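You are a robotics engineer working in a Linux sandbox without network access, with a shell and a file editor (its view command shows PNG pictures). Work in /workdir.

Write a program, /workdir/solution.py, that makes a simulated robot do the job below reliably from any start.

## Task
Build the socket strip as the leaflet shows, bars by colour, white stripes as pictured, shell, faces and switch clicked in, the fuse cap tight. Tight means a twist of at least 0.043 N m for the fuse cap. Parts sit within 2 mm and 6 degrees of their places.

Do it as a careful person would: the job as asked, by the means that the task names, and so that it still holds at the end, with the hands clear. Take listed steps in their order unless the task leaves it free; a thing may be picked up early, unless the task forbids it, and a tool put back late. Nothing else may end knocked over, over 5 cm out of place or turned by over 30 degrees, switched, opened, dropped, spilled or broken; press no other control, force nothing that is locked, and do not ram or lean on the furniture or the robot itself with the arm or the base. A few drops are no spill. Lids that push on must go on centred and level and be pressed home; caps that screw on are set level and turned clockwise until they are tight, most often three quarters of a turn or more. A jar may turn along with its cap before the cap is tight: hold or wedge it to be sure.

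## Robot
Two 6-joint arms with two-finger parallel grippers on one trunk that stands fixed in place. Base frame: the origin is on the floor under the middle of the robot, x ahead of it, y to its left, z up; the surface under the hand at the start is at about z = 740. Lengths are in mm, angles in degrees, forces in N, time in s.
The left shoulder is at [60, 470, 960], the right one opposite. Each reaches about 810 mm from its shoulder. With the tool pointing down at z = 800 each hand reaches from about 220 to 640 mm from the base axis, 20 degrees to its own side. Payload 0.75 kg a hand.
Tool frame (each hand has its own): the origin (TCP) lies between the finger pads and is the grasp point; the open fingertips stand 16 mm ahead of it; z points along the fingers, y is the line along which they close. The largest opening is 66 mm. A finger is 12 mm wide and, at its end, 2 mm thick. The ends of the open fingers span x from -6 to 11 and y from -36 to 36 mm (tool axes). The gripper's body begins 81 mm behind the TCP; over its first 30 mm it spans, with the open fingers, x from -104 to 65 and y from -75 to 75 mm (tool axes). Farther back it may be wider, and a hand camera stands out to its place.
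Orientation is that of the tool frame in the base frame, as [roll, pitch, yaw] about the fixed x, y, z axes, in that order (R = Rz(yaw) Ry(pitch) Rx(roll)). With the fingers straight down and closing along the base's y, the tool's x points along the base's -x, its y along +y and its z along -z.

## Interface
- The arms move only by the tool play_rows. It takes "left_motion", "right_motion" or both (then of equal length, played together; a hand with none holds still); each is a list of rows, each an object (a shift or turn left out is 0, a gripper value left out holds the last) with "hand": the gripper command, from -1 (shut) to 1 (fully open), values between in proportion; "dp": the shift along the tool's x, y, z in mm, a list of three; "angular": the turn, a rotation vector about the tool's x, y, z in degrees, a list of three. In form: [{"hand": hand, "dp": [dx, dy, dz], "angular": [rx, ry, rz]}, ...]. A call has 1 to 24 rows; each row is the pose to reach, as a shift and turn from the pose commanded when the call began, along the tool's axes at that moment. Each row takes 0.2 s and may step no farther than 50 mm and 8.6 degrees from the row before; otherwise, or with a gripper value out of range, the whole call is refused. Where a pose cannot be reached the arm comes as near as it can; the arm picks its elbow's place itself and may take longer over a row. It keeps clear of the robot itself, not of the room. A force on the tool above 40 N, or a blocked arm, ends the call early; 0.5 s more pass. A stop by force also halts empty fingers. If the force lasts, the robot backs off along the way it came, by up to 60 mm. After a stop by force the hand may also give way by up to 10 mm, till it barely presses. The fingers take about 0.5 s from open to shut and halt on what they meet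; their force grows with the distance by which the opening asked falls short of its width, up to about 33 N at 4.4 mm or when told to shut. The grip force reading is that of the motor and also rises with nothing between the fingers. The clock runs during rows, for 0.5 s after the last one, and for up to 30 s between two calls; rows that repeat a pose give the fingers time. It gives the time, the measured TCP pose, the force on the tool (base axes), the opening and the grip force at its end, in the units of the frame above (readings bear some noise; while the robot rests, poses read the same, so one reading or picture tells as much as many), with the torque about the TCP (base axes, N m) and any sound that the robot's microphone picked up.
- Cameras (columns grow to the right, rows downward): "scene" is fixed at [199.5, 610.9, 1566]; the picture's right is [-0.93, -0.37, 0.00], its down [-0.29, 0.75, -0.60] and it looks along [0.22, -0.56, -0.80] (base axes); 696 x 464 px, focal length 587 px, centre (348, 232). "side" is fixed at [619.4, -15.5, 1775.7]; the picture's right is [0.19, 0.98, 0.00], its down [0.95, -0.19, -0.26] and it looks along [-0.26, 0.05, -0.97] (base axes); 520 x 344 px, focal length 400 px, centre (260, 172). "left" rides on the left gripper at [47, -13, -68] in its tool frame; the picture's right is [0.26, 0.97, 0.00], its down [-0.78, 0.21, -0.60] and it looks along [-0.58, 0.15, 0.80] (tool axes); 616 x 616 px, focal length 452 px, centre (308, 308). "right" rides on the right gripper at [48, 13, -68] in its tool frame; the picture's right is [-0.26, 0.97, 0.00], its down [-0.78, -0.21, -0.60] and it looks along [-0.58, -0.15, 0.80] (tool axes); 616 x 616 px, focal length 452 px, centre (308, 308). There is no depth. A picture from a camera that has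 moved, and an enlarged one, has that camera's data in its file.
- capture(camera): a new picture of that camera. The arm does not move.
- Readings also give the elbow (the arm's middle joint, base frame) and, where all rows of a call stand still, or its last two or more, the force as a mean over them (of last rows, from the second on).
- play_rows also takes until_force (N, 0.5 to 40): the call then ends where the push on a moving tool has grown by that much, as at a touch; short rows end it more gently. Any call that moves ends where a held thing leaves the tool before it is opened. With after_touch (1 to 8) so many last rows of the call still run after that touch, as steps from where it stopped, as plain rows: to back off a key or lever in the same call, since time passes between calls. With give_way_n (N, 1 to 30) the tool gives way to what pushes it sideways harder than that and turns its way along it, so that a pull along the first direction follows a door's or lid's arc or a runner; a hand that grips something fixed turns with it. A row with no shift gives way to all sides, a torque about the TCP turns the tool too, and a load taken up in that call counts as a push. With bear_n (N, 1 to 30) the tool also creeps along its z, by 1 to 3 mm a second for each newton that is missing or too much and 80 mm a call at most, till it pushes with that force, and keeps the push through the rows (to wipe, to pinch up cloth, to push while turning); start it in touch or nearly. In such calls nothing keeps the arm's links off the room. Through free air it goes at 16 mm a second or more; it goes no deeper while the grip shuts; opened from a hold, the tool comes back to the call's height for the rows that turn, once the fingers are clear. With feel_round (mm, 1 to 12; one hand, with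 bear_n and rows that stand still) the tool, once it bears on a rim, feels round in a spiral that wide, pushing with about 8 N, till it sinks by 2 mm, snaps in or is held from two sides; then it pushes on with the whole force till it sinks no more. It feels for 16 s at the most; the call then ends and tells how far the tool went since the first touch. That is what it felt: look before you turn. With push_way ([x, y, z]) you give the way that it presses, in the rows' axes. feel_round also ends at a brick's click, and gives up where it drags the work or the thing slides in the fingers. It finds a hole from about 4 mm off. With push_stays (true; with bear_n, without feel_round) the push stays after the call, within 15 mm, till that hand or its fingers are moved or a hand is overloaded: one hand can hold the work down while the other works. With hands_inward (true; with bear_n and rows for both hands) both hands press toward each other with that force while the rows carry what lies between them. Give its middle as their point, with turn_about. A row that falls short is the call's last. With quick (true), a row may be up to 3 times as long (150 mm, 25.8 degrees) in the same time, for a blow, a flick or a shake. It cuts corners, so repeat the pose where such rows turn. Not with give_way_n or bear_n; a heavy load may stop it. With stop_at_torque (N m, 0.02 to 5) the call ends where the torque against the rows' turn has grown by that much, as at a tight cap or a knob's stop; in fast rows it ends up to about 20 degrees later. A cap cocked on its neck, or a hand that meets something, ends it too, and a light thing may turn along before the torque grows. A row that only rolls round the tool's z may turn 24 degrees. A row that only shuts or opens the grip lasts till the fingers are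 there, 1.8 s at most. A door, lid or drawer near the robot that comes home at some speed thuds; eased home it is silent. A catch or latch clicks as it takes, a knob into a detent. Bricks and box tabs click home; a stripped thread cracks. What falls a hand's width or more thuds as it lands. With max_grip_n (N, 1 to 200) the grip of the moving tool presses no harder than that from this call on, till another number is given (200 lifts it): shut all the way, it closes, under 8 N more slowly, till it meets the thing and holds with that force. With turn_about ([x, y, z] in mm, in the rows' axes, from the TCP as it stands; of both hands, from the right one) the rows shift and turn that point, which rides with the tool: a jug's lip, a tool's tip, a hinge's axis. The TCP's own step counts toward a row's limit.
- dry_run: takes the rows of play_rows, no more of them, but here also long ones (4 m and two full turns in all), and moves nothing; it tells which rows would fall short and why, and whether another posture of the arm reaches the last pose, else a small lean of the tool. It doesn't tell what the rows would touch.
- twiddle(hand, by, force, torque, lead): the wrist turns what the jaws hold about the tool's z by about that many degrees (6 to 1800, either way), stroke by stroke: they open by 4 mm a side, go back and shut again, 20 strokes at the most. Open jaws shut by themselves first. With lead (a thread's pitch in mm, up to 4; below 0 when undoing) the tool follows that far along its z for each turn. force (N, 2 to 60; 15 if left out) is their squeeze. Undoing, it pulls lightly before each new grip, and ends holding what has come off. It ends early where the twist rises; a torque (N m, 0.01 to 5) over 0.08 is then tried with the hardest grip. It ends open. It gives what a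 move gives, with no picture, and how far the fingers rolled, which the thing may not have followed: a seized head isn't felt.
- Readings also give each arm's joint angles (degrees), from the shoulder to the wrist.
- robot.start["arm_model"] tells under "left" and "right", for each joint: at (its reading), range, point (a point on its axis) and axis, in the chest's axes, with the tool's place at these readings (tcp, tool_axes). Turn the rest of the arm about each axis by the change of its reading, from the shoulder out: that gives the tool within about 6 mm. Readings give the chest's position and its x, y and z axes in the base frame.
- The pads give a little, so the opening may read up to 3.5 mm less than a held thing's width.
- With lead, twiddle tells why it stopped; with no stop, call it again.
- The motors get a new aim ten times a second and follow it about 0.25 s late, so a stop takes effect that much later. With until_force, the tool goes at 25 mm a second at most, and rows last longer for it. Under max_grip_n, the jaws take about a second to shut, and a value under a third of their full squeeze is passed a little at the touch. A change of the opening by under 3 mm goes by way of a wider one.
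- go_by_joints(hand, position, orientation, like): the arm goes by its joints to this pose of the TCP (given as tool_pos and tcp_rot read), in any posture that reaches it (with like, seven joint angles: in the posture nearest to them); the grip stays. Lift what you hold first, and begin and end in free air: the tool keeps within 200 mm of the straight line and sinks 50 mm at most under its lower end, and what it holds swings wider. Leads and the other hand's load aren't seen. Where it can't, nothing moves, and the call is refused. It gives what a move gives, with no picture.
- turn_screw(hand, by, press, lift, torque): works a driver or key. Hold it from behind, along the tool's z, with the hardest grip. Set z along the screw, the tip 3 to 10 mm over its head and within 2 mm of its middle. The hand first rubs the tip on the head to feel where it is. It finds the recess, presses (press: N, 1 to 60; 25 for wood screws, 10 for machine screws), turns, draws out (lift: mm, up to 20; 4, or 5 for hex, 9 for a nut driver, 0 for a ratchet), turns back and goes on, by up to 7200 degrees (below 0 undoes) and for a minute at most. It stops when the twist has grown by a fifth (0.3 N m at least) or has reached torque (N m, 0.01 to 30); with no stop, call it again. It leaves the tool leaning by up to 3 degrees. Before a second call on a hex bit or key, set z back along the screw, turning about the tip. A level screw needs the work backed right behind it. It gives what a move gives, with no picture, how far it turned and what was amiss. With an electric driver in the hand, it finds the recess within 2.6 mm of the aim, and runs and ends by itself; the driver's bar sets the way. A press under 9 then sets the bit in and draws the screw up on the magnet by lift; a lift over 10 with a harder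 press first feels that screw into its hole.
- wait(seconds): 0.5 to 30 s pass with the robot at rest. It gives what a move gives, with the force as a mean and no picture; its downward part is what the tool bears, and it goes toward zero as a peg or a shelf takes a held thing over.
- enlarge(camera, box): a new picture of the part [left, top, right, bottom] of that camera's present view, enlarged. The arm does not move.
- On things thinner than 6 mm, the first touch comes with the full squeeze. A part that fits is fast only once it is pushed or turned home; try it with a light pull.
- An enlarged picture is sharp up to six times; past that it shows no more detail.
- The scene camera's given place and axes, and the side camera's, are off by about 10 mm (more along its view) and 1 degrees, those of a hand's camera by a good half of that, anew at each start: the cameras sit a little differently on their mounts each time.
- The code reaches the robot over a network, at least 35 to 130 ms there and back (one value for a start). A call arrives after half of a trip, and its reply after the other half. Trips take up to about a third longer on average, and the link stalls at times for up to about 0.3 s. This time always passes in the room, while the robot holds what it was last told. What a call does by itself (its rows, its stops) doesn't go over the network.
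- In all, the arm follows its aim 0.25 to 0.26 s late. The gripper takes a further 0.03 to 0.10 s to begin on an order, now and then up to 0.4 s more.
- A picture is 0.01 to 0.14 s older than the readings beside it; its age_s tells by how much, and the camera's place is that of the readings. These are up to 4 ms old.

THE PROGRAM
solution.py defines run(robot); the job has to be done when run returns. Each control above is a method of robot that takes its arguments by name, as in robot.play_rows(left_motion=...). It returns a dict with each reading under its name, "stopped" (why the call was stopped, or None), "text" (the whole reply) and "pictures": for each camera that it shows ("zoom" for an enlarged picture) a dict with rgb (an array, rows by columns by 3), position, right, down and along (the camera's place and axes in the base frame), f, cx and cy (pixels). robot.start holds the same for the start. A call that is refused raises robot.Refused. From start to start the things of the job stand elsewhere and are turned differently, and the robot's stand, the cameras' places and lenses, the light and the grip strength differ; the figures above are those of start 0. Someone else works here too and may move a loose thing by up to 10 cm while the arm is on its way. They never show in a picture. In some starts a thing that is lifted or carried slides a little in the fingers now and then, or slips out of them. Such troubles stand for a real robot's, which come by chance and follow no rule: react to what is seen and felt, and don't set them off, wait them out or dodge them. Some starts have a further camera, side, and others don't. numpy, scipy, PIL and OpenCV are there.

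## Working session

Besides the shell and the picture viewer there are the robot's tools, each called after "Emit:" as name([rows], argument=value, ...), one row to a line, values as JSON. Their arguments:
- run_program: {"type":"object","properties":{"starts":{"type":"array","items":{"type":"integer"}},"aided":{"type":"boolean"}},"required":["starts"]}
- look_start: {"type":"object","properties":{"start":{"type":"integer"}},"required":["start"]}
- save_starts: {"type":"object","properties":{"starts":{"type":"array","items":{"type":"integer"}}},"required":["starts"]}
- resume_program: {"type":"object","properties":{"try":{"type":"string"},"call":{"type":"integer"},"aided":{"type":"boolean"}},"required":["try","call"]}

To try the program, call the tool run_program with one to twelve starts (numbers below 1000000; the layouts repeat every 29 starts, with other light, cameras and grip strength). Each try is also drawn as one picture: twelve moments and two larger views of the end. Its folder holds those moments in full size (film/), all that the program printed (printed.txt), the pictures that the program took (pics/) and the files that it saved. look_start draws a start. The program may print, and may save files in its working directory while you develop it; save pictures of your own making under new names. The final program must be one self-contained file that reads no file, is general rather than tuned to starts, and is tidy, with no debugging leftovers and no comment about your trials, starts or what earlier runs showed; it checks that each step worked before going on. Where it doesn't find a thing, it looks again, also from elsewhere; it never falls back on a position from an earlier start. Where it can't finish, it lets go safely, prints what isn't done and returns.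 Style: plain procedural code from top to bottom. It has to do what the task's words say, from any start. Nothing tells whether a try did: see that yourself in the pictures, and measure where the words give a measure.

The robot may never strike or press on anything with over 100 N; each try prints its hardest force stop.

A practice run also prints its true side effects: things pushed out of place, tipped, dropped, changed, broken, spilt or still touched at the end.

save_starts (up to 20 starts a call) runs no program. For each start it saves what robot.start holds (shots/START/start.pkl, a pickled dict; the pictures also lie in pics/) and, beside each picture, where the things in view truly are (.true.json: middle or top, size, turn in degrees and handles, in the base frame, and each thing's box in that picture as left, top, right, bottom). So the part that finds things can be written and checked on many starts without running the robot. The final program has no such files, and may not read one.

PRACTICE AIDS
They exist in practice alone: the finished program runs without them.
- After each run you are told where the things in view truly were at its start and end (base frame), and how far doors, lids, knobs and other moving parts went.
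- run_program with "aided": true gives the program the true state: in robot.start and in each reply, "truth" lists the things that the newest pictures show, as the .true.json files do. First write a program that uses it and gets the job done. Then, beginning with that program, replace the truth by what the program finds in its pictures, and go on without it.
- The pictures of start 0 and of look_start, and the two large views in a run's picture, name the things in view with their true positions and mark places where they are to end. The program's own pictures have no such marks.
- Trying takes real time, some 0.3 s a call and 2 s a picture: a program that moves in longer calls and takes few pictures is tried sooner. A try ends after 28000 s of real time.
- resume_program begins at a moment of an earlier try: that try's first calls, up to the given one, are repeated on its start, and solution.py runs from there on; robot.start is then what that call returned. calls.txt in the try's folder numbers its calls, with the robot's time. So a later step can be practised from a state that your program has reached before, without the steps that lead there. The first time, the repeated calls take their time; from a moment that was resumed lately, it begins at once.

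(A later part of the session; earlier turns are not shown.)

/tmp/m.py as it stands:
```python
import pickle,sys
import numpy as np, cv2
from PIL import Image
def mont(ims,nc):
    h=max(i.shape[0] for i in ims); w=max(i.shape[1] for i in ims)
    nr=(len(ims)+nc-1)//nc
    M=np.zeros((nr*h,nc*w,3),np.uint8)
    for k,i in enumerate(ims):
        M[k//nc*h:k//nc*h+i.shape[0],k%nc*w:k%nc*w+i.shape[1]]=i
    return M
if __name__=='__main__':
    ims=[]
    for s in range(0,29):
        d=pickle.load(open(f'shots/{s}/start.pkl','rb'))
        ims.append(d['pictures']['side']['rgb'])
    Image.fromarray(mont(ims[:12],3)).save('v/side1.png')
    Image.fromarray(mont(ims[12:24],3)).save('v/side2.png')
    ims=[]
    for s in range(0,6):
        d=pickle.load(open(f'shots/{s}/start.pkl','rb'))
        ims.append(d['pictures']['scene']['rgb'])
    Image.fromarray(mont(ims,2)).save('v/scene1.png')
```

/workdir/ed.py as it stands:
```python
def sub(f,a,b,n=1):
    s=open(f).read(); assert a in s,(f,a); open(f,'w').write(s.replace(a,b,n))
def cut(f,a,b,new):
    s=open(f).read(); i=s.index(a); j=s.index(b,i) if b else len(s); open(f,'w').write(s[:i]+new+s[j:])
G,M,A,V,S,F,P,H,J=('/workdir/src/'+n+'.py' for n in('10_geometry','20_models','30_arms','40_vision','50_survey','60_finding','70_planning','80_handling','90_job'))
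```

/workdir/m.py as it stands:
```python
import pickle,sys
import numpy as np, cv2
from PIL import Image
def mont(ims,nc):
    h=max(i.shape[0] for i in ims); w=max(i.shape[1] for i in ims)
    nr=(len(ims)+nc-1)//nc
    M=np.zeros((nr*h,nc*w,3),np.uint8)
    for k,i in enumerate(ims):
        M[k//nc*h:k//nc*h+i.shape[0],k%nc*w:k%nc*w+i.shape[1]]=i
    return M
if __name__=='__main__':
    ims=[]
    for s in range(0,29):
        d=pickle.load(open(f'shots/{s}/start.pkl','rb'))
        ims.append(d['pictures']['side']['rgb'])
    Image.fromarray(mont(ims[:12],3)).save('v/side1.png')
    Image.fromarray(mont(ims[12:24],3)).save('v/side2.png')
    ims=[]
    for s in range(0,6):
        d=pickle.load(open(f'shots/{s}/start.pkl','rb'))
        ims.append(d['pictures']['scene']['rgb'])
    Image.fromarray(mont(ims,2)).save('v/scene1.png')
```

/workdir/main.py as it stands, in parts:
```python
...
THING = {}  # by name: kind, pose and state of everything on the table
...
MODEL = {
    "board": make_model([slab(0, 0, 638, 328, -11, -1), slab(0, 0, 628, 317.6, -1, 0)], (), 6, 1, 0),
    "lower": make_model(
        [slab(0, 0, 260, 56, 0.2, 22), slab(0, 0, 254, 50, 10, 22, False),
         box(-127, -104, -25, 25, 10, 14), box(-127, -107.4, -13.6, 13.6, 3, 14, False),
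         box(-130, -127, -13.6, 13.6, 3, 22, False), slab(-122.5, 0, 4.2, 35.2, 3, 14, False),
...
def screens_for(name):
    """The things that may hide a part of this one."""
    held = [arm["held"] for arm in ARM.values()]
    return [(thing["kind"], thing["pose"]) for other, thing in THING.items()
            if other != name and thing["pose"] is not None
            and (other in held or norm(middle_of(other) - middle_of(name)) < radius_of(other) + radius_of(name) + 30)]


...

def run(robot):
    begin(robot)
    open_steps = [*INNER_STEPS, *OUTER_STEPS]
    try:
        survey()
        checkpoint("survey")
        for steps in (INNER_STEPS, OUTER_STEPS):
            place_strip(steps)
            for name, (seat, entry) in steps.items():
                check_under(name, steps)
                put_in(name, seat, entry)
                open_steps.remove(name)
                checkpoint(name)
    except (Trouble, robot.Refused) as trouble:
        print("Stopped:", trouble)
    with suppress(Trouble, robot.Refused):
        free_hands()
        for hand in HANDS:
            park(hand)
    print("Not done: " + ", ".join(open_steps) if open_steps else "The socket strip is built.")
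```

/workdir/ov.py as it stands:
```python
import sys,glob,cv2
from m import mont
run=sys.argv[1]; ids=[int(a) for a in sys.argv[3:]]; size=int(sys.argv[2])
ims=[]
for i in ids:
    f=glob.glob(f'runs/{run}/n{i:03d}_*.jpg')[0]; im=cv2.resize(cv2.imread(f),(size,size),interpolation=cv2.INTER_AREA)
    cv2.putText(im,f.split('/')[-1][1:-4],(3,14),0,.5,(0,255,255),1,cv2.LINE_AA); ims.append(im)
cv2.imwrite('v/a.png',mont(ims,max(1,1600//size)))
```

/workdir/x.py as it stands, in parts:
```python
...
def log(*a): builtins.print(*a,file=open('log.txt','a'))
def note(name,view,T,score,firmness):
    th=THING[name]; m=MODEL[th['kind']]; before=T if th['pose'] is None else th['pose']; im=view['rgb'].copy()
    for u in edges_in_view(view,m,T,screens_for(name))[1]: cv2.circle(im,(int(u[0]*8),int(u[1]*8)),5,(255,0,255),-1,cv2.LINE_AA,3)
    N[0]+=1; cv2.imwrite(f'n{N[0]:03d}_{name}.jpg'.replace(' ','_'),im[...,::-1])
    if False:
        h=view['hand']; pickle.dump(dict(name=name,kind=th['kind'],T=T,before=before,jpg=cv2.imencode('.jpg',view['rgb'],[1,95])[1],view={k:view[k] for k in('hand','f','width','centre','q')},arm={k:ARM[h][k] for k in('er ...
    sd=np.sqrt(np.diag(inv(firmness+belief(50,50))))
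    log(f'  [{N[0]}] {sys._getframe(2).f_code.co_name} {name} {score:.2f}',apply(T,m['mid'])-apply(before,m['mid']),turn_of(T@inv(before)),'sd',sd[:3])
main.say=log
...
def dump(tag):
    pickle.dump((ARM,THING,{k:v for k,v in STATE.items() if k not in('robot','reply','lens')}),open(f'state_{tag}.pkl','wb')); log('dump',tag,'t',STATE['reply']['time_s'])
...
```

```bash
cd /workdir; python - <<'EOF'
from ed import *
sub('x.py','''    th=THING[name]; m=MODEL''','''    try: note_(name,view,T,score,firmness)
    except Exception as e: log('note failed',name,score,e)
def note_(name,view,T,score,firmness):
    th=THING[name]; m=MODEL''')
sub('x.py','m,T,screens_for(name))[1]','m,T,screens_for(name) if th["pose"] is not None else ())[1]')
sub('x.py','sys._getframe(2)','sys._getframe(3)')
open('x.py','a').write('''
def run(robot):
    import traceback
    try: main.run(robot)
    except Exception as e:
        log(traceback.format_exc()); builtins.print('EXC',repr(e)[:150])
        try: dump('exc')
        except Exception: pass
def quiet(*a):
    log(*a)
    if a[0].startswith(('Not done','The socket')): builtins.print(a[0][:40])
main.print=quiet
''')
EOF
cat > lg.sh <<'EOF'
#!/bin/sh
# short digest of logs
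for d in "$@"; do echo "== $d"; grep -E "Trying again|Stopped|^carry|Not done|is built|Error|calibrated|\* " runs/$d/log.txt | grep -v -E "heard: snap$|meet the robot|gripper" | cut -c1-${W:-150} | uniq | head -${N:-30}; done
EOF
chmod +x lg.sh
```

```text
(no output)
```

Emit:
run_program(starts=[30,35,48,36])

```text
start 30: the program ran to its end; ended at 428 s after 189 calls; force stops 0; side effects: none; picture: runs/034_start30/film.png
truly, at the start (base frame, mm): lower shell middle [502.0, 67.0, 762.0], turned -89.0 degrees; brown contact bar middle [349.0, 282.0, 764.0], turned -89.0 degrees; green contact bar middle [384.0, 282.0, 764.0], turned -89.0 degrees; blue contact bar middle [419.0, 283.0, 764.0], turned -89.0 degrees; power inlet middle [563.0, 312.0, 763.0], turned 12.0 degrees; fuse holder middle [582.0, 222.0, 773.0], turned 130.0 degrees; ceramic fuse middle [352.0, -105.0, 769.0], turned -89.0 degrees; safety shutter middle [588.0, -6.0, 757.0], turned 110.0 degrees; safety shutter middle [353.0, 128.0, 757.0], turned -163.0 degrees; safety shutter middle [398.0, -312.0, 749.0], turned 100.0 degrees; upper shell middle [407.0, 65.0, 762.0], turned -89.0 degrees; switch button middle [650.0, -34.0, 752.0], turned -60.0 degrees; fuse cap middle [361.0, -267.0, 749.0], turned 2.0 degrees; socket face middle [494.0, -114.0, 758.0], turned -89.0 degrees; socket face middle [545.0, -209.0, 758.0], turned 65.0 degrees; socket face middle [643.0, -181.0, 756.0], turned -90.0 degrees
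truly, at the end (base frame, mm): lower shell middle [502.0, 67.0, 762.0], turned -89.0 degrees; brown contact bar middle [349.0, 282.0, 764.0], turned -89.0 degrees; green contact bar middle [384.0, 282.0, 764.0], turned -89.0 degrees; blue contact bar middle [419.0, 283.0, 764.0], turned -89.0 degrees; power inlet middle [563.0, 312.0, 763.0], turned 12.0 degrees; fuse holder middle [582.0, 222.0, 773.0], turned 130.0 degrees; ceramic fuse middle [352.0, -105.0, 769.0], turned -89.0 degrees; safety shutter middle [588.0, -6.0, 757.0], turned 110.0 degrees; safety shutter middle [353.0, 128.0, 757.0], turned -163.0 degrees; safety shutter middle [398.0, -312.0, 749.0], turned 100.0 degrees; upper shell middle [407.0, 65.0, 762.0], turned -89.0 degrees; switch button middle [650.0, -34.0, 752.0], turned -60.0 degrees; fuse cap middle [361.0, -267.0, 749.0], turned 2.0 degrees; socket face middle [494.0, -114.0, 758.0], turned -89.0 degrees; socket face middle [545.0, -209.0, 758.0], turned 65.0 degrees; socket face middle [643.0, -181.0, 756.0], turned -90.0 degrees
Not done: brown bar, green bar, blue bar

start 35: the program ran to its end; ended at 3046 s after 1565 calls; force stops 3, the hardest at 49 N; side effects: none; picture: runs/034_start35/film.png
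truly, at the start (base frame, mm): lower shell middle [509.0, 70.0, 762.0], turned -90.0 degrees; brown contact bar middle [359.0, 287.0, 764.0], turned -90.0 degrees; green contact bar middle [394.0, 287.0, 764.0], turned -90.0 degrees; blue contact bar middle [429.0, 287.0, 764.0], turned -90.0 degrees; power inlet middle [284.0, 247.0, 756.0], turned 94.0 degrees; fuse holder middle [546.0, 369.0, 773.0], turned 12.0 degrees; ceramic fuse middle [357.0, -100.0, 769.0], turned -90.0 degrees; safety shutter middle [310.0, -132.0, 754.0], turned 54.0 degrees; safety shutter middle [430.0, -286.0, 746.0], turned 114.0 degrees; safety shutter middle [360.0, -354.0, 746.0], turned -120.0 degrees; upper shell middle [414.0, 70.0, 762.0], turned -90.0 degrees; switch button middle [613.0, -6.0, 763.0], turned -25.0 degrees; fuse cap middle [288.0, -180.0, 747.0], turned 15.0 degrees; socket face middle [490.0, -121.0, 758.0], turned -163.0 degrees; socket face middle [549.0, -323.0, 750.0], turned -40.0 degrees; socket face middle [584.0, -152.0, 758.0], turned -90.0 degrees
truly, at the end (base frame, mm): lower shell middle [394.0, 40.0, 762.0], turned -73.0 degrees; blue contact bar middle [421.0, 2.0, 765.0], turned 108.0 degrees; power inlet middle [359.0, 155.0, 766.0], turned -73.0 degrees; fuse holder middle [370.0, 119.0, 776.0], turned -76.0 degrees; ceramic fuse middle [369.0, 119.0, 793.0], turned 58.0 degrees; safety shutter middle [393.0, 46.0, 788.0], turned 107.0 degrees; upper shell middle [394.0, 40.0, 780.0], turned -73.0 degrees; switch button middle [379.0, 90.0, 792.0], turned 29.0 degrees; fuse cap middle [370.0, 119.0, 807.0], turned 13.0 degrees; socket face middle [393.0, 45.0, 793.0], turned -73.0 degrees; socket face middle [422.0, -50.0, 793.0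], turned -73.0 degrees; socket face middle [408.0, -3.0, 793.0], turned -73.0 degrees; card tray front wall middle [354.0, -508.0, 741.0], turned to -0.0 degrees (shut 90.0, open 0.0); card tray left front ear middle [398.0, -380.0, 741.0], turned to -0.0 degrees (shut 90.0, open 0.0); card tray middle [450.0, -539.0, 741.0], turned -108.0 degrees; card tray left outer wall middle [494.0, -404.0, 741.0], turned to -0.0 degrees (shut 90.0, open 0.0)
truly, parts that move: card tray left inner wall turns from 90 (shut) to 0 (open) degrees: 0 at the start, 0 to 0 on the way, 0 at the end; card tray left front ear turns from 90 (shut) to 0 (open) degrees: -0 at the start, -0 to -0 on the way, -0 at the end; card tray left outer wall turns from 90 (shut) to 0 (open) degrees: -0 at the start, -0 to -0 on the way, -0 at the end; card tray front wall turns from 90 (shut) to 0 (open) degrees: -0 at the start, -0 to -0 on the way, -0 at the end
The socket strip is built.

start 48: the program ran to its end; ended at 1615 s after 898 calls; force stops 0; side effects: none; picture: runs/034_start48/film.png
truly, at the start (base frame, mm): lower shell middle [509.0, 120.0, 762.0], turned -90.0 degrees; brown contact bar middle [359.0, 337.0, 764.0], turned -90.0 degrees; green contact bar middle [394.0, 337.0, 764.0], turned -90.0 degrees; blue contact bar middle [429.0, 337.0, 764.0], turned -90.0 degrees; power inlet middle [590.0, 260.0, 763.0], turned 78.0 degrees; fuse holder middle [662.0, 129.0, 763.0], turned 55.0 degrees; ceramic fuse middle [357.0, -50.0, 769.0], turned -90.0 degrees; safety shutter middle [362.0, 12.0, 757.0], turned -108.0 degrees; safety shutter middle [565.0, -7.0, 757.0], turned -157.0 degrees; safety shutter middle [578.0, -247.0, 746.0],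 turned -81.0 degrees; upper shell middle [414.0, 120.0, 762.0], turned -90.0 degrees; switch button middle [435.0, -53.0, 763.0], turned 41.0 degrees; fuse cap middle [288.0, -224.0, 747.0], turned 123.0 degrees; socket face middle [499.0, -60.0, 758.0], turned -90.0 degrees; socket face middle [483.0, -130.0, 758.0], turned -138.0 degrees; socket face middle [584.0, -102.0, 758.0], turned -90.0 degrees
truly, at the end (base frame, mm): lower shell middle [469.0, 127.0, 762.0], turned -105.0 degrees; green contact bar middle [458.0, 84.0, 765.0], turned -105.0 degrees; blue contact bar middle [471.0, 80.0, 765.0], turned -105.0 degrees; power inlet middle [501.0, 242.0, 766.0], turned -105.0 degrees; fuse holder middle [491.0, 206.0, 776.0], turned -19.0 degrees; ceramic fuse middle [490.0, 206.0, 793.0], turned 62.0 degrees; safety shutter middle [457.0, 84.0, 788.0], turned 75.0 degrees; safety shutter middle [471.0, 132.0, 788.0], turned -105.0 degrees; safety shutter middle [445.0, 35.0, 788.0], turned -105.0 degrees; upper shell middle [469.0, 127.0, 780.0], turned -105.0 degrees; switch button middle [483.0, 177.0, 792.0], turned 176.0 degrees; fuse cap middle [491.0, 206.0, 807.0], turned -71.0 degrees; socket face middle [458.0, 84.0, 793.0], turned -105.0 degrees; socket face middle [445.0, 35.0, 793.0], turned -105.0 degrees; socket face middle [471.0, 132.0, 793.0], turned -105.0 degrees; card tray front wall middle [348.0, -485.0, 741.0], turned to 0.0 degrees (shut 90.0, open 0.0)
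truly, parts that move: card tray left front ear turns from 90 (shut) to 0 (open) degrees: 0 at the start, 0 to 0 on the way, 0 at the end; card tray left inner wall turns from 90 (shut) to 0 (open) degrees: 0 at the start, 0 to 0 on the way, 0 at the end; card tray front wall turns from 90 (shut) to 0 (open) degrees: 0 at the start, 0 to 0 on the way, 0 at the end
The socket strip is built.

start 36: the program ran to its end; ended at 902 s after 434 calls; force stops 0; side effects: none; picture: runs/034_start36/film.png
truly, at the start (base frame, mm): lower shell middle [509.0, 70.0, 762.0], turned -90.0 degrees; brown contact bar middle [359.0, 287.0, 764.0], turned -90.0 degrees; green contact bar middle [394.0, 287.0, 764.0], turned -90.0 degrees; blue contact bar middle [429.0, 287.0, 764.0], turned -90.0 degrees; power inlet middle [518.0, 242.0, 763.0], turned 26.0 degrees; fuse holder middle [637.0, -12.0, 773.0], turned 6.0 degrees; ceramic fuse middle [357.0, -100.0, 769.0], turned -90.0 degrees; safety shutter middle [563.0, -264.0, 745.0], turned 2.0 degrees; safety shutter middle [288.0, -244.0, 746.0], turned 129.0 degrees; safety shutter middle [352.0, -313.0, 748.0], turned -149.0 degrees; upper shell middle [414.0, 70.0, 762.0], turned -90.0 degrees; switch button middle [292.0, -165.0, 752.0], turned -108.0 degrees; fuse cap middle [386.0, -233.0, 758.0], turned -172.0 degrees; socket face middle [499.0, -110.0, 758.0], turned -90.0 degrees; socket face middle [485.0, -188.0, 758.0], turned 11.0 degrees; socket face middle [584.0, -152.0, 758.0], turned -90.0 degrees
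truly, at the end (base frame, mm): lower shell middle [509.0, 68.0, 762.0], turned -90.0 degrees; brown contact bar middle [496.0, 24.0, 765.0], turned 90.0 degrees; green contact bar middle [508.0, 23.0, 765.0], turned -90.0 degrees; blue contact bar middle [524.0, 24.0, 765.0], turned 90.0 degrees; power inlet middle [510.0, 187.0, 766.0], turned -90.0 degrees; fuse holder middle [671.0, -5.0, 749.0], turned -173.0 degrees; safety shutter middle [563.0, -264.0, 745.0], turned 2.0 degrees; safety shutter middle [352.0, -313.0, 748.0], turned -149.0 degrees; upper shell middle [414.0, 70.0, 762.0], turned -90.0 degrees; switch button middle [292.0, -165.0, 752.0], turned -108.0 degrees; fuse cap middle [386.0, -233.0, 758.0], turned -172.0 degrees; socket face middle [499.0, -110.0, 758.0], turned -90.0 degrees; socket face middle [485.0, -188.0, 758.0], turned 11.0 degrees; socket face middle [584.0, -152.0, 758.0], turned -90.0 degrees; card tray left outer wall middle [375.0, -427.0, 741.0], turned to -0.0 degrees (shut 90.0, open 0.0); card tray left wall top middle [368.0, -390.0, 741.0], turned to 0.0 degrees (shut 90.0, open 0.0)
truly, parts that move: card tray left outer wall turns from 90 (shut) to 0 (open) degrees: -0 at the start, -0 to -0 on the way, -0 at the end; card tray left wall top turns from 90 (shut) to 0 (open) degrees: 0 at the start, 0 to 0 on the way, 0 at the end
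Not done: holder, upper, shutter 1, shut
```

```bash
cd /workdir; N=45 ./lg.sh 034_start30 034_start35 034_start48 034_start36; grep -h "fuse 0" runs/034*/log.txt | grep -E "find_st|survey" | cut -c1-40; for s in 35 48; do grep -A12 NEG runs/034_start$s/log.txt | grep -E "NEG|gap" | tr '\n' ' '; echo; done
```

```text
== 034_start30
calibrated [15, 12] 35
Stopped: not found: fuse
Not done: brown bar, green bar, blue bar, inlet, holder, upper, shutter 1, shutter 2, shutter 3, face 1, face 2, face 3, fuse, switch, cap
== 034_start35
calibrated [16, 11] 34
carry lower left -6.6 [510. 190. 751.] -89.0 tilt 0.0
Trying again: the green bar slipped from the fingers
carry inlet left 6.5 [350. 140. 751.] 120.0 tilt 0.0
Trying again: the fingers do not get round the inlet
carry inlet left 8.3 [356.3 150.2 766.7] 148.0 tilt 90.0
      * stopped in row 9 (left hand): the force on the tool passed its limit at 49 N (the readings are from after the stop); the commanded pose is now
      * stopped in row 9 (left hand): the force on the tool passed its limit at 48 N (the readings are from after the stop); the commanded pose is now
Trying again: the inlet slipped from the fingers
carry inlet left 9.6 [361.6 143.1 762. ] 56.0 tilt 90.0
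carry inlet left 5.5 [350. 140. 751.] 0.0 tilt 0.0
Trying again: the fingers do not get round the inlet
carry inlet left 5.5 [350. 140. 751.] 0.0 tilt 0.0
      * stopped in row 3 (left hand): the force on the tool passed its limit at 46 N (the readings are from after the stop) (hand on the robot's body)
Trying again: the left arm was stopped on its way down
carry inlet right 5.8 [350. 140. 751.] 90.0 tilt 0.0
carry lower left -11.8 [400.  55. 751.] -74.0 tilt 0.0
      * heard: pop
Trying again: the fingers do not get round the shutter 1
      * left hand out of reach, approached as far as the arm can: row 1 (row 1: the arm is stretched; short by 18.0 mm and 0.0 degrees)
Trying again: the shutter 3 is not where it was
Trying again: the switch does not go in
carry cap right 0.0 [350.   0. 751.] 60.0 tilt 0.0
The socket strip is built.
== 034_start48
calibrated [15, 7] 33
Trying again: the brown bar is not home
carry holder left 6.3 [521.7 336.9 763.5] 115.0 tilt 66.0
carry holder left 5.9 [496.8 301.8 762.3] 171.0 tilt 93.0
carry lower left -5.6 [470. 130. 751.] -105.0 tilt 0.0
carry face 1 right 1.3 [360.  20. 751.] -105.0 tilt 0.0
carry cap right 0.0 [360.  20. 751.] -135.0 tilt 0.0
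The socket strip is built.
== 034_start36
calibrated [16, 13] 34
Trying again: the holder does not go in
Stopped: the holder could not be put in
Not done: holder, upper, shutter 1, shutter 2, shutter 3, face 1, face 2, face 3, fuse, switch, cap
  [3] find_stands fuse 0.26 [0. 0. 0.] [
  [16] find_stands fuse 0.29 [0. 0. 0.] 
  [19] find_stands fuse 0.28 [0. 0. 0.] 
  [3] find_stands fuse 0.38 [0. 0. 0.] [
  [3] find_stands fuse 0.29 [0. 0. 0.] [
  [16] find_stands fuse 0.31 [0. 0. 0.] 
  [3] find_stands fuse 0.25 [0. 0. 0.] [
  [16] find_stands fuse 0.30 [0. 0. 0.] 
NEG brown bar    gap [27. 30. 24. 24. 21. 26. 26. 26.] 0.9 NEG blue bar    gap [33. 26. 29. 20. 23. 34. 26. 25.] 4.7 NEG inlet    gap [28. 21. 21. 15. 24. 27. 14. 16.] -1.1 NEG holder    gap [22. 19. 18. 20. 21. 21. 13. 17.] -0.4 NEG shutter 1    gap [31. 31. 16. 11. 25. 35. 20. 13.] 3.1 NEG face 1    gap [14. 13. 14. 12.  9. 14. 11. 15.] 4.8 NEG fuse    gap [19. 13. 11.  6.  8.  7. 12.  6.] 0.4 NEG switch    gap [4. 2. 2. 3. 3. 7. 3. 3.] 3.4 NEG cap    gap [15. 14. 12.  6. 13. 12. 14. 13.] -0.9 
NEG brown bar    gap [36. 21. 27. 21. 26. 21. 33. 33.] 0.8 NEG blue bar    gap [26. 27. 24. 29. 18. 32. 25. 28.] 4.9 NEG inlet    gap [21. 19. 18. 18. 25. 26. 11. 14.] 1.8 NEG holder    gap [16. 15. 12. 15. 17. 16.  9. 11.] 2.8 NEG shutter 1    gap [31. 27. 17. 16. 31. 18. 22. 20.] 2.7 NEG face 1    gap [15. 18. 17. 12. 19. 13.  8.  8.] 1.8 NEG fuse    gap [26. 16. 15. 15. 15.  5.  7. 10.] -0.9 NEG switch    gap [4. 3. 3. 3. 3. 9. 4. 3.] 2.4 NEG cap    gap [13.  9.  6.  6. 10. 13. 13. 11.] -0.4 
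```

```bash
cd /workdir; for s in 35 48 36; do awk '/NEG/{neg=1} /<genexpr>|looks_seated|recover|find_at/{n=$3" "$4} /gap/{ if(!neg) {sub(/^ *gap /,""); print n, $0}; neg=0}' runs/034_start$s/log.txt | cut -c1-70; echo; done; sed -n '/^holder direct/,$p' runs/034_start36/log.txt | cut -c1-150 | head -70
```

```text
brown bar [80. 74. 49. 39. 27. 53. 80. 78.] 0.4
green bar [91. 89. 60. 34. 71. 40. 89. 89.] 0.5
blue bar [94. 92. 55. 30. 60. 50. 92. 92.] 0.4
inlet 0.54 [54. 51. 25. 26. 52. 43. 20. 19.] 0.7
holder 0.50 [50. 45. 33. 32. 29. 27. 23. 23.] -0.3
brown bar [75. 70. 50. 44. 26. 64. 72. 72.] 0.3
green bar [63. 63. 57. 37. 85. 36. 66. 66.] 0.9
blue bar [93. 90. 64. 36. 62. 37. 91. 91.] 0.4
shutter 1 [90. 77. 65. 62. 71. 75. 77. 76.] 0.1
shutter 2 [71. 63. 70. 54. 63. 68. 60. 57.] 0.5
shutter 3 [91. 78. 61. 42. 70. 79. 84. 79.] 0.6
shutter 1 [79. 73. 59. 53. 66. 78. 71. 71.] 0.3
shutter 2 [74. 62. 70. 52. 63. 70. 66. 70.] 0.7
fuse 0.35 [35. 28. 21. 19. 16. 14. 17.  7.] -0.6
fuse 0.41 [41. 30. 28. 29.  6. 14.  6. 11.] -0.1

brown bar [68. 77. 63. 54. 45. 45. 77. 67.] 7.2
brown bar [62. 74. 61. 53. 49. 41. 60. 64.] 7.1
brown bar [61. 73. 60. 52. 44. 40. 60. 66.] 7.1
brown bar [71. 66. 40. 40. 40. 57. 69. 69.] 0.5
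green bar [85. 83. 54. 37. 32. 80. 83. 83.] 0.4
blue bar [93. 90. 66. 50. 32. 73. 90. 91.] 0.5
inlet 0.55 [55. 40. 29. 33. 39. 46. 29. 21.] 0.3
holder 0.60 [60. 55. 37. 32. 34. 30. 24. 28.] 0.0
shutter 1 [87. 84. 66. 41. 70. 78. 79. 82.] 0.4
shutter 2 [94. 83. 58. 37. 74. 70. 83. 84.] 0.6
shutter 3 [91. 83. 53. 50. 80. 81. 72. 70.] 0.4
fuse 0.36 [36. 28. 27. 19. 19. 14. 13. 12.] -0.2

brown bar [70. 68. 41. 27. 50. 37. 66. 68.] 0.0
green bar [79. 55. 54. 31. 34. 75. 78. 77.] -0.1
blue bar [85. 83. 57. 47. 64. 33. 84. 83.] 0.0
inlet 0.50 [50. 48. 30. 24. 35. 46. 17. 25.] 0.1

holder direct left 7.8 t 631.4
  [70] take_hold holder 0.58 [ 1.1  0.4 -0.5] [-0.5 -0.6  0. ] sd [0.5 0.2 0.2]
   at grasp [-0.2  1.1 -0.4]
   closed 14.9 16.0 [1.3 0.2 0.9]
  [71] pick holder 0.44 [ 2.   0.1 -0.1] [ 0.2  0.3 -0.1] sd [1. 1. 1.]
   in hand 0.44 0.39 change 1.0 [-0.3  0.2  0.1] [ 0.5  1.6 -0.4]
  [72] insert holder 0.39 [-1.3  0.  -0.4] [-1.6  0.8 -0.1] sd [1. 1. 1.]
  [73] sees_strip lower 0.63 [-0.9 -0.3 -0. ] [-0.   0.  -0.1] sd [0.4 0.5 0.7]
   peck [0. 0. 0.] [-0.4 -1.2  6.9] [-3.9  3.9  5.2]
   peck [-0.2  0.2 -0. ] [-1.5 -1.7  7. ] [-1.   2.2  2.6]
   peck [-0.2  0.2 -0. ] [-0.3 -0.7  7. ] [-3.5  2.7  4.3]
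   peck [-0.4  0.6 -0. ] [-0.5 -0.3  6.9] [-3.5  3.4  4. ]
   peck [-0.6  0.8 -0. ] [-0.5 -0.7  7. ] [-3.5  4.   5.7]
   peck [-0.8  1.  -0. ] [-1.9 -0.1  7.1] [-0.9  0.5  3. ]
   peck [-0.6  1.  -0. ] [-0.5  1.   7. ] [-4.7  4.4  6.1]
   peck [ 1.2 -0.8  0. ] [ 1.2 -0.8  6.8] [-4.1  3.2  5.3]
   in hand 0.44 0.43 change 0.3 [-0.   0.1 -0. ] [ 0.1  0.4 -0.1]
  [74] insert holder 0.43 [-1.  -0.4 -0.2] [-0.3  0.2 -0. ] sd [1. 1. 1.]
  [75] sees_strip lower 0.62 [ 0.2 -0.4 -0. ] [-0.   0.  -0.1] sd [0.6 0.7 0.8]
   peck [0. 0. 0.] [-2.1 -1.4  7. ] [-3.2  3.4  4.4]
   peck [0. 0. 0.] [-2.9 -2.1  6.9] [-3.3  2.6  3.3]
   peck [0. 0. 0.] [0.7 0.4 7. ] [-2.7  3.5  3.3]
   peck [-0.4  0.2 -0. ] [-0.8 -1.4  7.1] [-3.4  4.9  4. ]
   peck [-0.6  0.4 -0. ] [-1.1 -1.3  7.1] [-4.   5.3  4.5]
   peck [-0.6  0.6 -0. ] [-1.5 -0.5  6.8] [-3.   4.6  4.6]
   peck [-0.6  0.6 -0. ] [0.3 1.4 6.8] [-5.2  5.4  4.3]
   peck [ 0.6 -0.6  0. ] [-0.8  1.   7. ] [-2.6  2.1  2.1]
   in hand 0.44 0.44 change 0.3 [-0.   0.1  0. ] [ 0.   0.4 -0. ]
  [76] insert holder 0.44 [-1.1 -0.5 -0.1] [-0.3  0.3 -0. ] sd [1. 1. 1.]
  [77] sees_strip lower 0.63 [ 0.1 -0.2  0. ] [ 0.  0. -0.] sd [0.5 0.6 0.8]
   peck [0. 0. 0.] [-1.6 -2.3  6.9] [-3.4  3.2  3.4]
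   peck [0. 0. 0.] [-1.8 -1.   6.8] [-3.9  3.9  4.1]
   peck [0. 0. 0.] [ 0.7 -0.5  7.1] [-4.3  5.6  5.2]
   peck [-0.4  0.4 -0. ] [ 0.7 -0.1  7.1] [-2.9  2.2  3.2]
   peck [-0.6  0.6 -0. ] [-0.2 -0.6  7.1] [-3.8  3.2  4.6]
   peck [-0.8  0.8 -0. ] [-0.6 -0.4  7. ] [-4.3  5.2  4.4]
   peck [-0.8  1.  -0. ] [-0.5 -0.1  7.1] [-3.6  5.1  2.8]
   peck [-1.   1.2 -0. ] [-1.8  0.4  7.2] [-1.7  3.5  1.3]
   in hand 0.44 0.44 change 0.4 [-0.   0.1  0. ] [-0.   0.5  0. ]
  [78] insert holder 0.44 [-1.3  0.2 -0. ] [-0.3  0.4  0.1] sd [1. 1. 1.]
  [79] sees_strip lower 0.63 [0.  0.3 0. ] [0. 0. 0.] sd [0.5 0.6 0.8]
   peck [0. 0. 0.] [-2.4 -2.9  6.9] [-3.9  5.2  4.7]
   peck [0. 0. 0.] [ 0.3 -0.6  7. ] [-5.4  8.2  5.3]
   peck [-0.4  0.4 -0. ] [-0.5 -0.7  6.9] [-3.1  5.   4.1]
   peck [-0.6  0.8 -0. ] [-2.6 -1.   7. ] [-3.4  3.7  3.6]
   peck [-0.6  0.8 -0. ] [-2.7 -0.4  6.9] [-0.6  1.5  1.5]
   peck [-0.6  0.8 -0. ] [-1.2  0.9  7. ] [-2.6  3.9  4.2]
   peck [ 0.   0.4 -0. ] [0.1 1.4 7.1] [-5.6  6.5  5.6]
   peck [ 1.  -0.8  0. ] [-0.  -0.4  6.7] [-3.9  4.4  5. ]
   in hand 0.44 0.44 change 0.4 [0.  0.1 0. ] [-0.1  0.5  0.1]
  [80] insert holder 0.44 [-1.2  0.1 -0.2] [-0.3  0.4  0.1] sd [1. 1. 1.]
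  [81] sees_strip lower 0.63 [ 0.3 -0.3 -0. ] [-0.   0.  -0.1] sd [0.5 0.6 0.8]
   peck [0. 0. 0.] [-1.7 -3.2  6.8] [-4.9  4.9  5.4]
   peck [0. 0. 0.] [-1.1 -1.3  7. ] [-3.5  3.5  3.7]
   peck [0. 0. 0.] [-0.  -0.8  7.1] [-3.5  4.5  5.4]
   peck [-0.4  0.4 -0. ] [0.5 0.5 7.1] [-4.4  6.7  5.2]
   peck [-0.8  0.8 -0. ] [0.3 1.3 7.1] [-6.6  7.4  6.2]
   peck [-0.8  0.6 -0. ] [-1.5  0.2  7.1] [-3.9  5.7  4.8]
   peck [ 1.  -0.8  0. ] [0.4 0.9 6.9] [-5.4  5.   5.1]
   peck [ 1. -1.  0.] [-1.4 -0.7  6.9] [-2.5  0.7  3.7]
Trying again: the holder does not go in
   in hand 0.44 0.4 change 0.7 [0.1 0.1 0.3] [-0.2  0.9  0.2]
  [82] set_down holder 0.40 [ 0.1  0.7 -0.5] [ 0.7  0.6 -0. ] sd [1. 1. 1.]
examine holder 0.12 [672.2  -0.7 748.7] tilt 90.0 97.0
examine holder 0.18 [672.3  -0.3 748.8] tilt 94.0 -136.0
  [83] find_parts holder 0.18 [0. 0. 0.] [ 0. -0. -0.] sd [1. 1. 1.]
holder direct left inf t 867.3
strip plan 0.2514549046754837
holder direct left inf t 867.3
strip plan 0.2514549046754837
```

```bash
cd /workdir; python ov.py 034_start36 520 70 71 72 73 82 83; ls runs/034_start36/*.pkl | tr '\n' ' '
```

```text
runs/034_start36/state_blue bar.pkl runs/034_start36/state_brown bar.pkl runs/034_start36/state_green bar.pkl runs/034_start36/state_inlet.pkl runs/034_start36/state_survey.pkl 
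```

View /workdir/v/a.png

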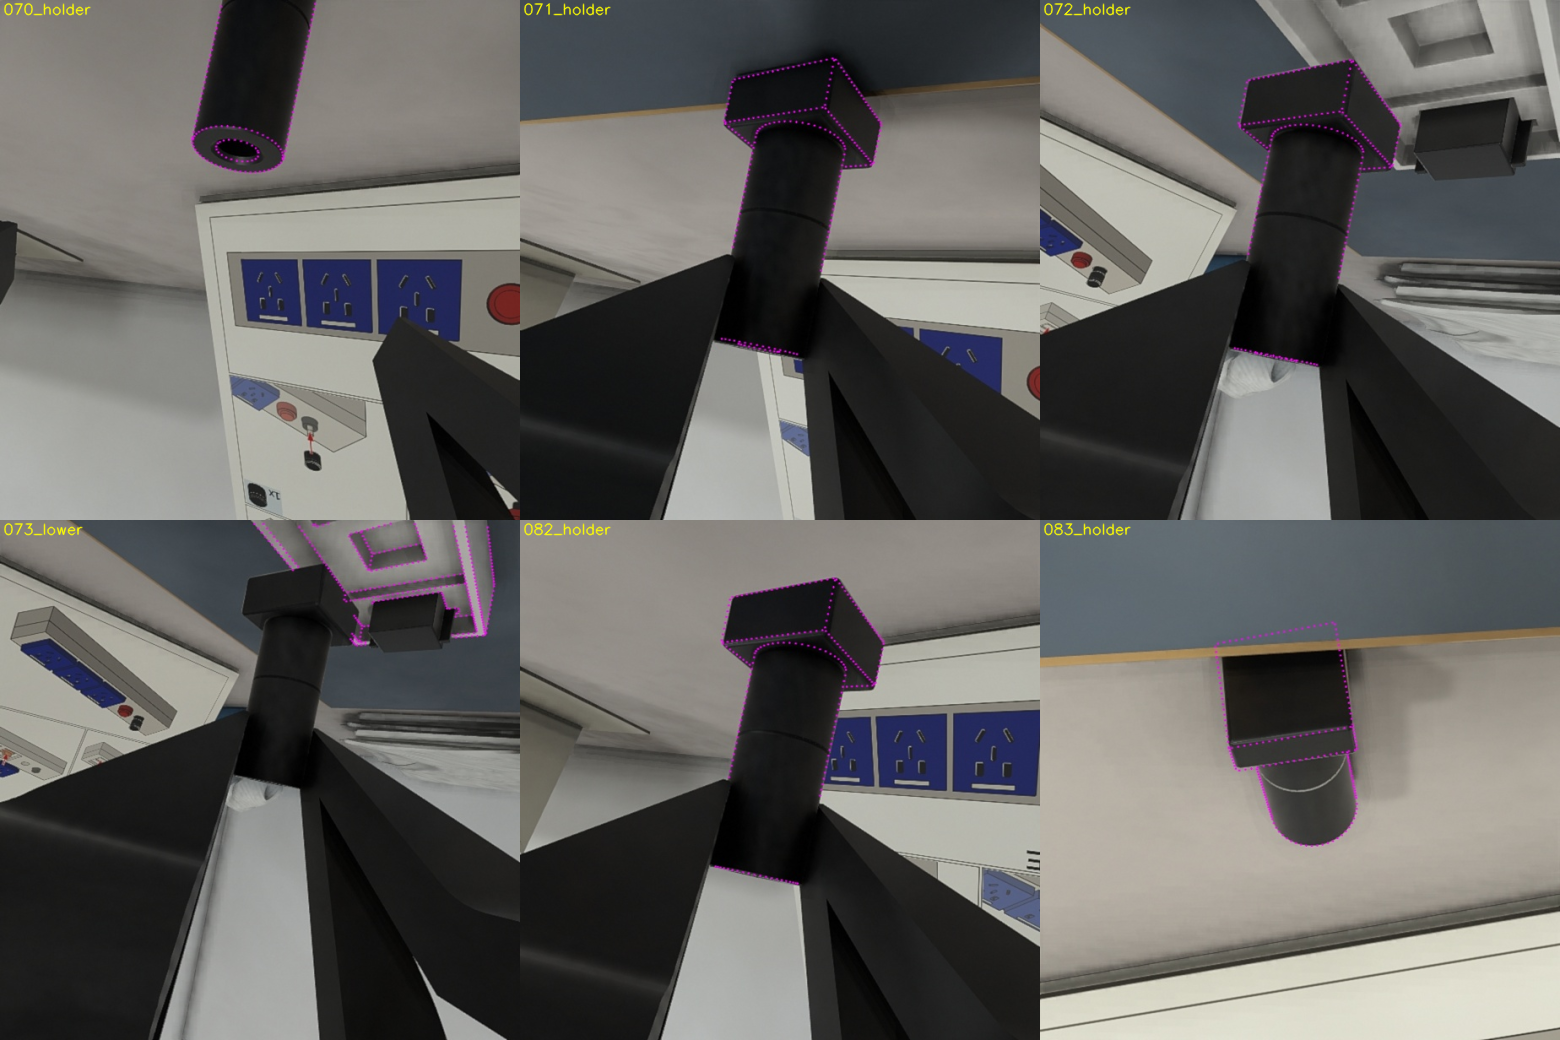

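```bash
cd /workdir; sed -n '/^inlet direct/,/^dump inlet/p' runs/034_start35/log.txt | grep -v "peck" | cut -c1-190 | head -90
```

```text
inlet direct left inf t 608.5
carry inlet left 6.5 [350. 140. 751.] 120.0 tilt 0.0
      * left hand out of reach, approached as far as the arm can: row 4 (row 4: the arm would meet the robot's body; short by 9.0 mm and 0.0 degrees)
  [61] take_hold inlet 0.60 [0.3 0.2 0.1] [-0.3  0.  -0.5] sd [0.1 0.1 0.5]
      * left hand out of reach, approached as far as the arm can: row 1 (row 1: the arm would meet the robot's body; short by 12.0 mm and 1.0 degrees)
      * left hand out of reach, approached as far as the arm can: row 7 (row 7: the arm would meet the robot's body; short by 4.0 mm and 0.0 degrees)
   at grasp [ 68.1  27.9 -57.1]
      * left hand out of reach, approached as far as the arm can: row 3 (row 3: the arm would meet the robot's body; short by 5.0 mm and 0.0 degrees)
   at grasp [ 72.   23.2 -60.1]
      * left hand out of reach, approached as far as the arm can: row 4 (row 4: the arm would meet the robot's body; short by 5.0 mm and 0.0 degrees)
   at grasp [ 71.5  25.4 -60.1]
      * left hand out of reach, approached as far as the arm can: row 4 (row 4: the arm would meet the robot's body; short by 4.0 mm and 0.0 degrees)
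   at grasp [ 71.   27.5 -59.8]
      * left hand out of reach, approached as far as the arm can: row 5 (row 5: the arm would meet the robot's body; short by 4.0 mm and 0.0 degrees)
   at grasp [ 68.8  29.1 -60.3]
Trying again: the fingers do not get round the inlet
examine inlet 0.29 [286.9 250.2 755.9] tilt 90.0 95.0
  [62] find_parts inlet 0.29 [0. 0. 0.] [-0. -0.  0.] sd [1. 1. 1.]
inlet direct left inf t 876.3
carry inlet left 8.3 [356.3 150.2 766.7] 148.0 tilt 90.0
  [63] take_hold inlet 0.49 [0.  0.  0.2] [-0.3 -0.3  0.4] sd [0.1 0.  0.2]
      * stopped in row 9 (left hand): the force on the tool passed its limit at 49 N (the readings are from after the stop); the commanded pose is now the measured one
      * stopped in row 9 (left hand): the force on the tool passed its limit at 48 N (the readings are from after the stop); the commanded pose is now the measured one
   at grasp [ -4.8 -11.4 -17.3]
   at grasp [-2.  -2.1 -0.5]
   closed 20.9 22.0 [ 2.3 -2.4  0.6]
  [64] pick inlet 0.16 [ 0.1 -3.2  0.9] [-0.4  0.7 -0.8] sd [1. 1. 1.]
   in hand 0.16 0.14 change 1.1 [ 0.1 -0.1  0.9] [0.  0.9 0. ]
  [65] set_down inlet 0.14 [ 0.3 -0.8 -1.3] [-0.9  0.5 -0.3] sd [1. 1. 1.]
examine inlet 0.22 [353.6 142.7 766.8] tilt 90.0 149.0
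  [66] find_parts inlet 0.22 [0. 0. 0.] [-0. -0.  0.] sd [1. 1. 1.]
inlet direct left 6.4 t 952.7
  [67] take_hold inlet 0.45 [-0.3  0.6 -0.2] [-0.6  0.   0.3] sd [0.1 0.2 0.1]
   at grasp [-11.6  -8.9 -16.7]
   at grasp [0.4 2.9 1.5]
   closed 21.0 22.0 [-1.1  2.1 -2.5]
  [68] pick inlet 0.14 [-2.2  0.3 -1.1] [-2.4  1.2 -0.8] sd [1. 1. 1.]
Trying again: the inlet slipped from the fingers
examine inlet -0.06 [422.3 166.7 789. ] tilt 65.0 151.0
examine inlet -0.04 [424.7 116.2 790. ] tilt 45.0 -179.0
examine inlet 0.46 [626.5 174.6 761.4] tilt 90.0 -129.0
  [69] find_parts inlet 0.46 [0. 0. 0.] [ 0. -0.  0.] sd [1. 1. 1.]
inlet direct left inf t 1052.8
carry inlet left 9.6 [361.6 143.1 762. ] 56.0 tilt 90.0
  [70] take_hold inlet 0.43 [-0.2  0.  -0.3] [-0.5  0.1 -0.4] sd [0.1 0.  0.2]
   at grasp [ 1.4 -0.   0.4]
   closed 32.8 34.0 [-1.6  0.9 -1. ]
  [71] pick inlet 0.41 [-0.5  0.5 -0.5] [0.4 1.4 0.5] sd [1. 1. 1.]
   in hand 0.41 0.5 change 0.2 [0.1 0.  0. ] [-0.  -0.2 -0.2]
  [72] set_down inlet 0.50 [ 0.6 -0.  -0.3] [-0.2  0.1  0.2] sd [1. 1. 1.]
examine inlet 0.48 [351.2 139.3 762. ] tilt 90.0 62.0
  [73] find_parts inlet 0.48 [0. 0. 0.] [ 0.  0. -0.] sd [1. 1. 1.]
inlet direct left 14.4 t 1126.3
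carry inlet left 5.5 [350. 140. 751.] 0.0 tilt 0.0
      * left hand out of reach, approached as far as the arm can: row 14 (row 14: the arm would meet the robot's body; short by 11.0 mm and 0.0 degrees)
  [74] take_hold inlet 0.46 [-0.  -0.  -0.1] [-0.1 -0.2 -0. ] sd [0.1 0.  0.3]
      * left hand out of reach, approached as far as the arm can: row 1 (row 1: the arm would meet the robot's body; short by 5.0 mm and 1.0 degrees)
      * left hand out of reach, approached as far as the arm can: row 7 (row 7: the arm would meet the robot's body; short by 6.0 mm and 1.0 degrees)
      * left hand out of reach, approached as far as the arm can: row 9 (row 9: the arm would meet the robot's body; short by 5.0 mm and 0.0 degrees)
      * left hand out of reach, approached as far as the arm can: row 9 (row 9: the arm would meet the robot's body; short by 4.0 mm and 0.0 degrees)
      * left hand out of reach, approached as far as the arm can: row 18 (row 18: the arm would meet the robot's body; short by 5.0 mm and 0.0 degrees)
      * left hand out of reach, approached as far as the arm can: row 2 (row 2: the arm would meet the robot's body; short by 5.0 mm and 0.0 degrees)
   at grasp [ 40.   15.  -44.4]
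      * left hand out of reach, approached as far as the arm can: row 19 (row 19: the arm would meet the robot's body; short by 3.0 mm and 0.0 degrees)
      * left hand out of reach, approached as far as the arm can: row 1 (row 1: the arm would meet the robot's body; short by 3.0 mm and 0.0 degrees)
   at grasp [ 41.7  20.8 -45.3]
      * left hand out of reach, approached as far as the arm can: row 4 (row 4: the arm would meet the robot's body; short by 5.0 mm and 0.0 degrees)
   at grasp [ 45.7  20.8 -43.7]
      * left hand out of reach, approached as far as the arm can: row 10 (row 10: the arm would meet the robot's body; short by 4.0 mm and 0.0 degrees)
      * left hand out of reach, approached as far as the arm can: row 20 (row 20: the arm would meet the robot's body; short by 3.0 mm and 0.0 degrees)
      * left hand out of reach, approached as far as the arm can: row 2 (row 2: the arm would meet the robot's body; short by 5.0 mm and 0.0 degrees)
      * left hand out of reach, approached as far as the arm can: row 4 (row 4: the arm would meet the robot's body; short by 3.0 mm and 0.0 degrees)
   at grasp [ 45.2  24.5 -45.1]
      * left hand out of reach, approached as far as the arm can: row 5 (row 5: the arm would meet the robot's body; short by 4.0 mm and 0.0 degrees)
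      * left hand out of reach, approached as far as the arm can: row 4 (row 4: the arm would meet the robot's body; short by 6.0 mm and 1.0 degrees)
   at grasp [ 45.5  24.2 -43.5]
Trying again: the fingers do not get round the inlet
examine inlet 0.45 [351.2 139.3 762.3] tilt 90.0 -90.0
  [75] find_parts inlet 0.45 [0. 0. 0.] [ 0.  0. -0.] sd [1. 1. 1.]
inlet direct left 14.8 t 1315.6
carry inlet left 5.5 [350. 140. 751.] 0.0 tilt 0.0
  [76] take_hold inlet 0.32 [ 3.7  1.6 -0.1] [ 0.  -0.4  0. ] sd [0.2 0.1 0.1]
   at grasp [ 0.5 -0.5 -0.1]
   closed 32.7 34.0 [ 0.1 -0.8 -0.6]
  [77] pick inlet 0.14 [ 0.3 -0.9 -0.7] [-0.  -0.9  0.2] sd [1. 1. 1.]
   in hand 0.14 0.23 change 3.3 [-2.5  0.1  1.8] [-0.1  2.1  0.1]
  [78] set_down inlet 0.23 [ 0.3 -0.4 -2.7] [-0.3 -2.3 -0.2] sd [1. 1. 1.]
      * stopped in row 3 (left hand): the force on the tool passed its limit at 46 N (the readings are from after the stop) (hand on the robot's body); the commanded pose is now the measured
Trying again: the left arm was stopped on its way down
   in hand 0.14 0.31 change 1.5 [-1.1 -0.  -1. ] [-0.1  1.4 -0. ]
```

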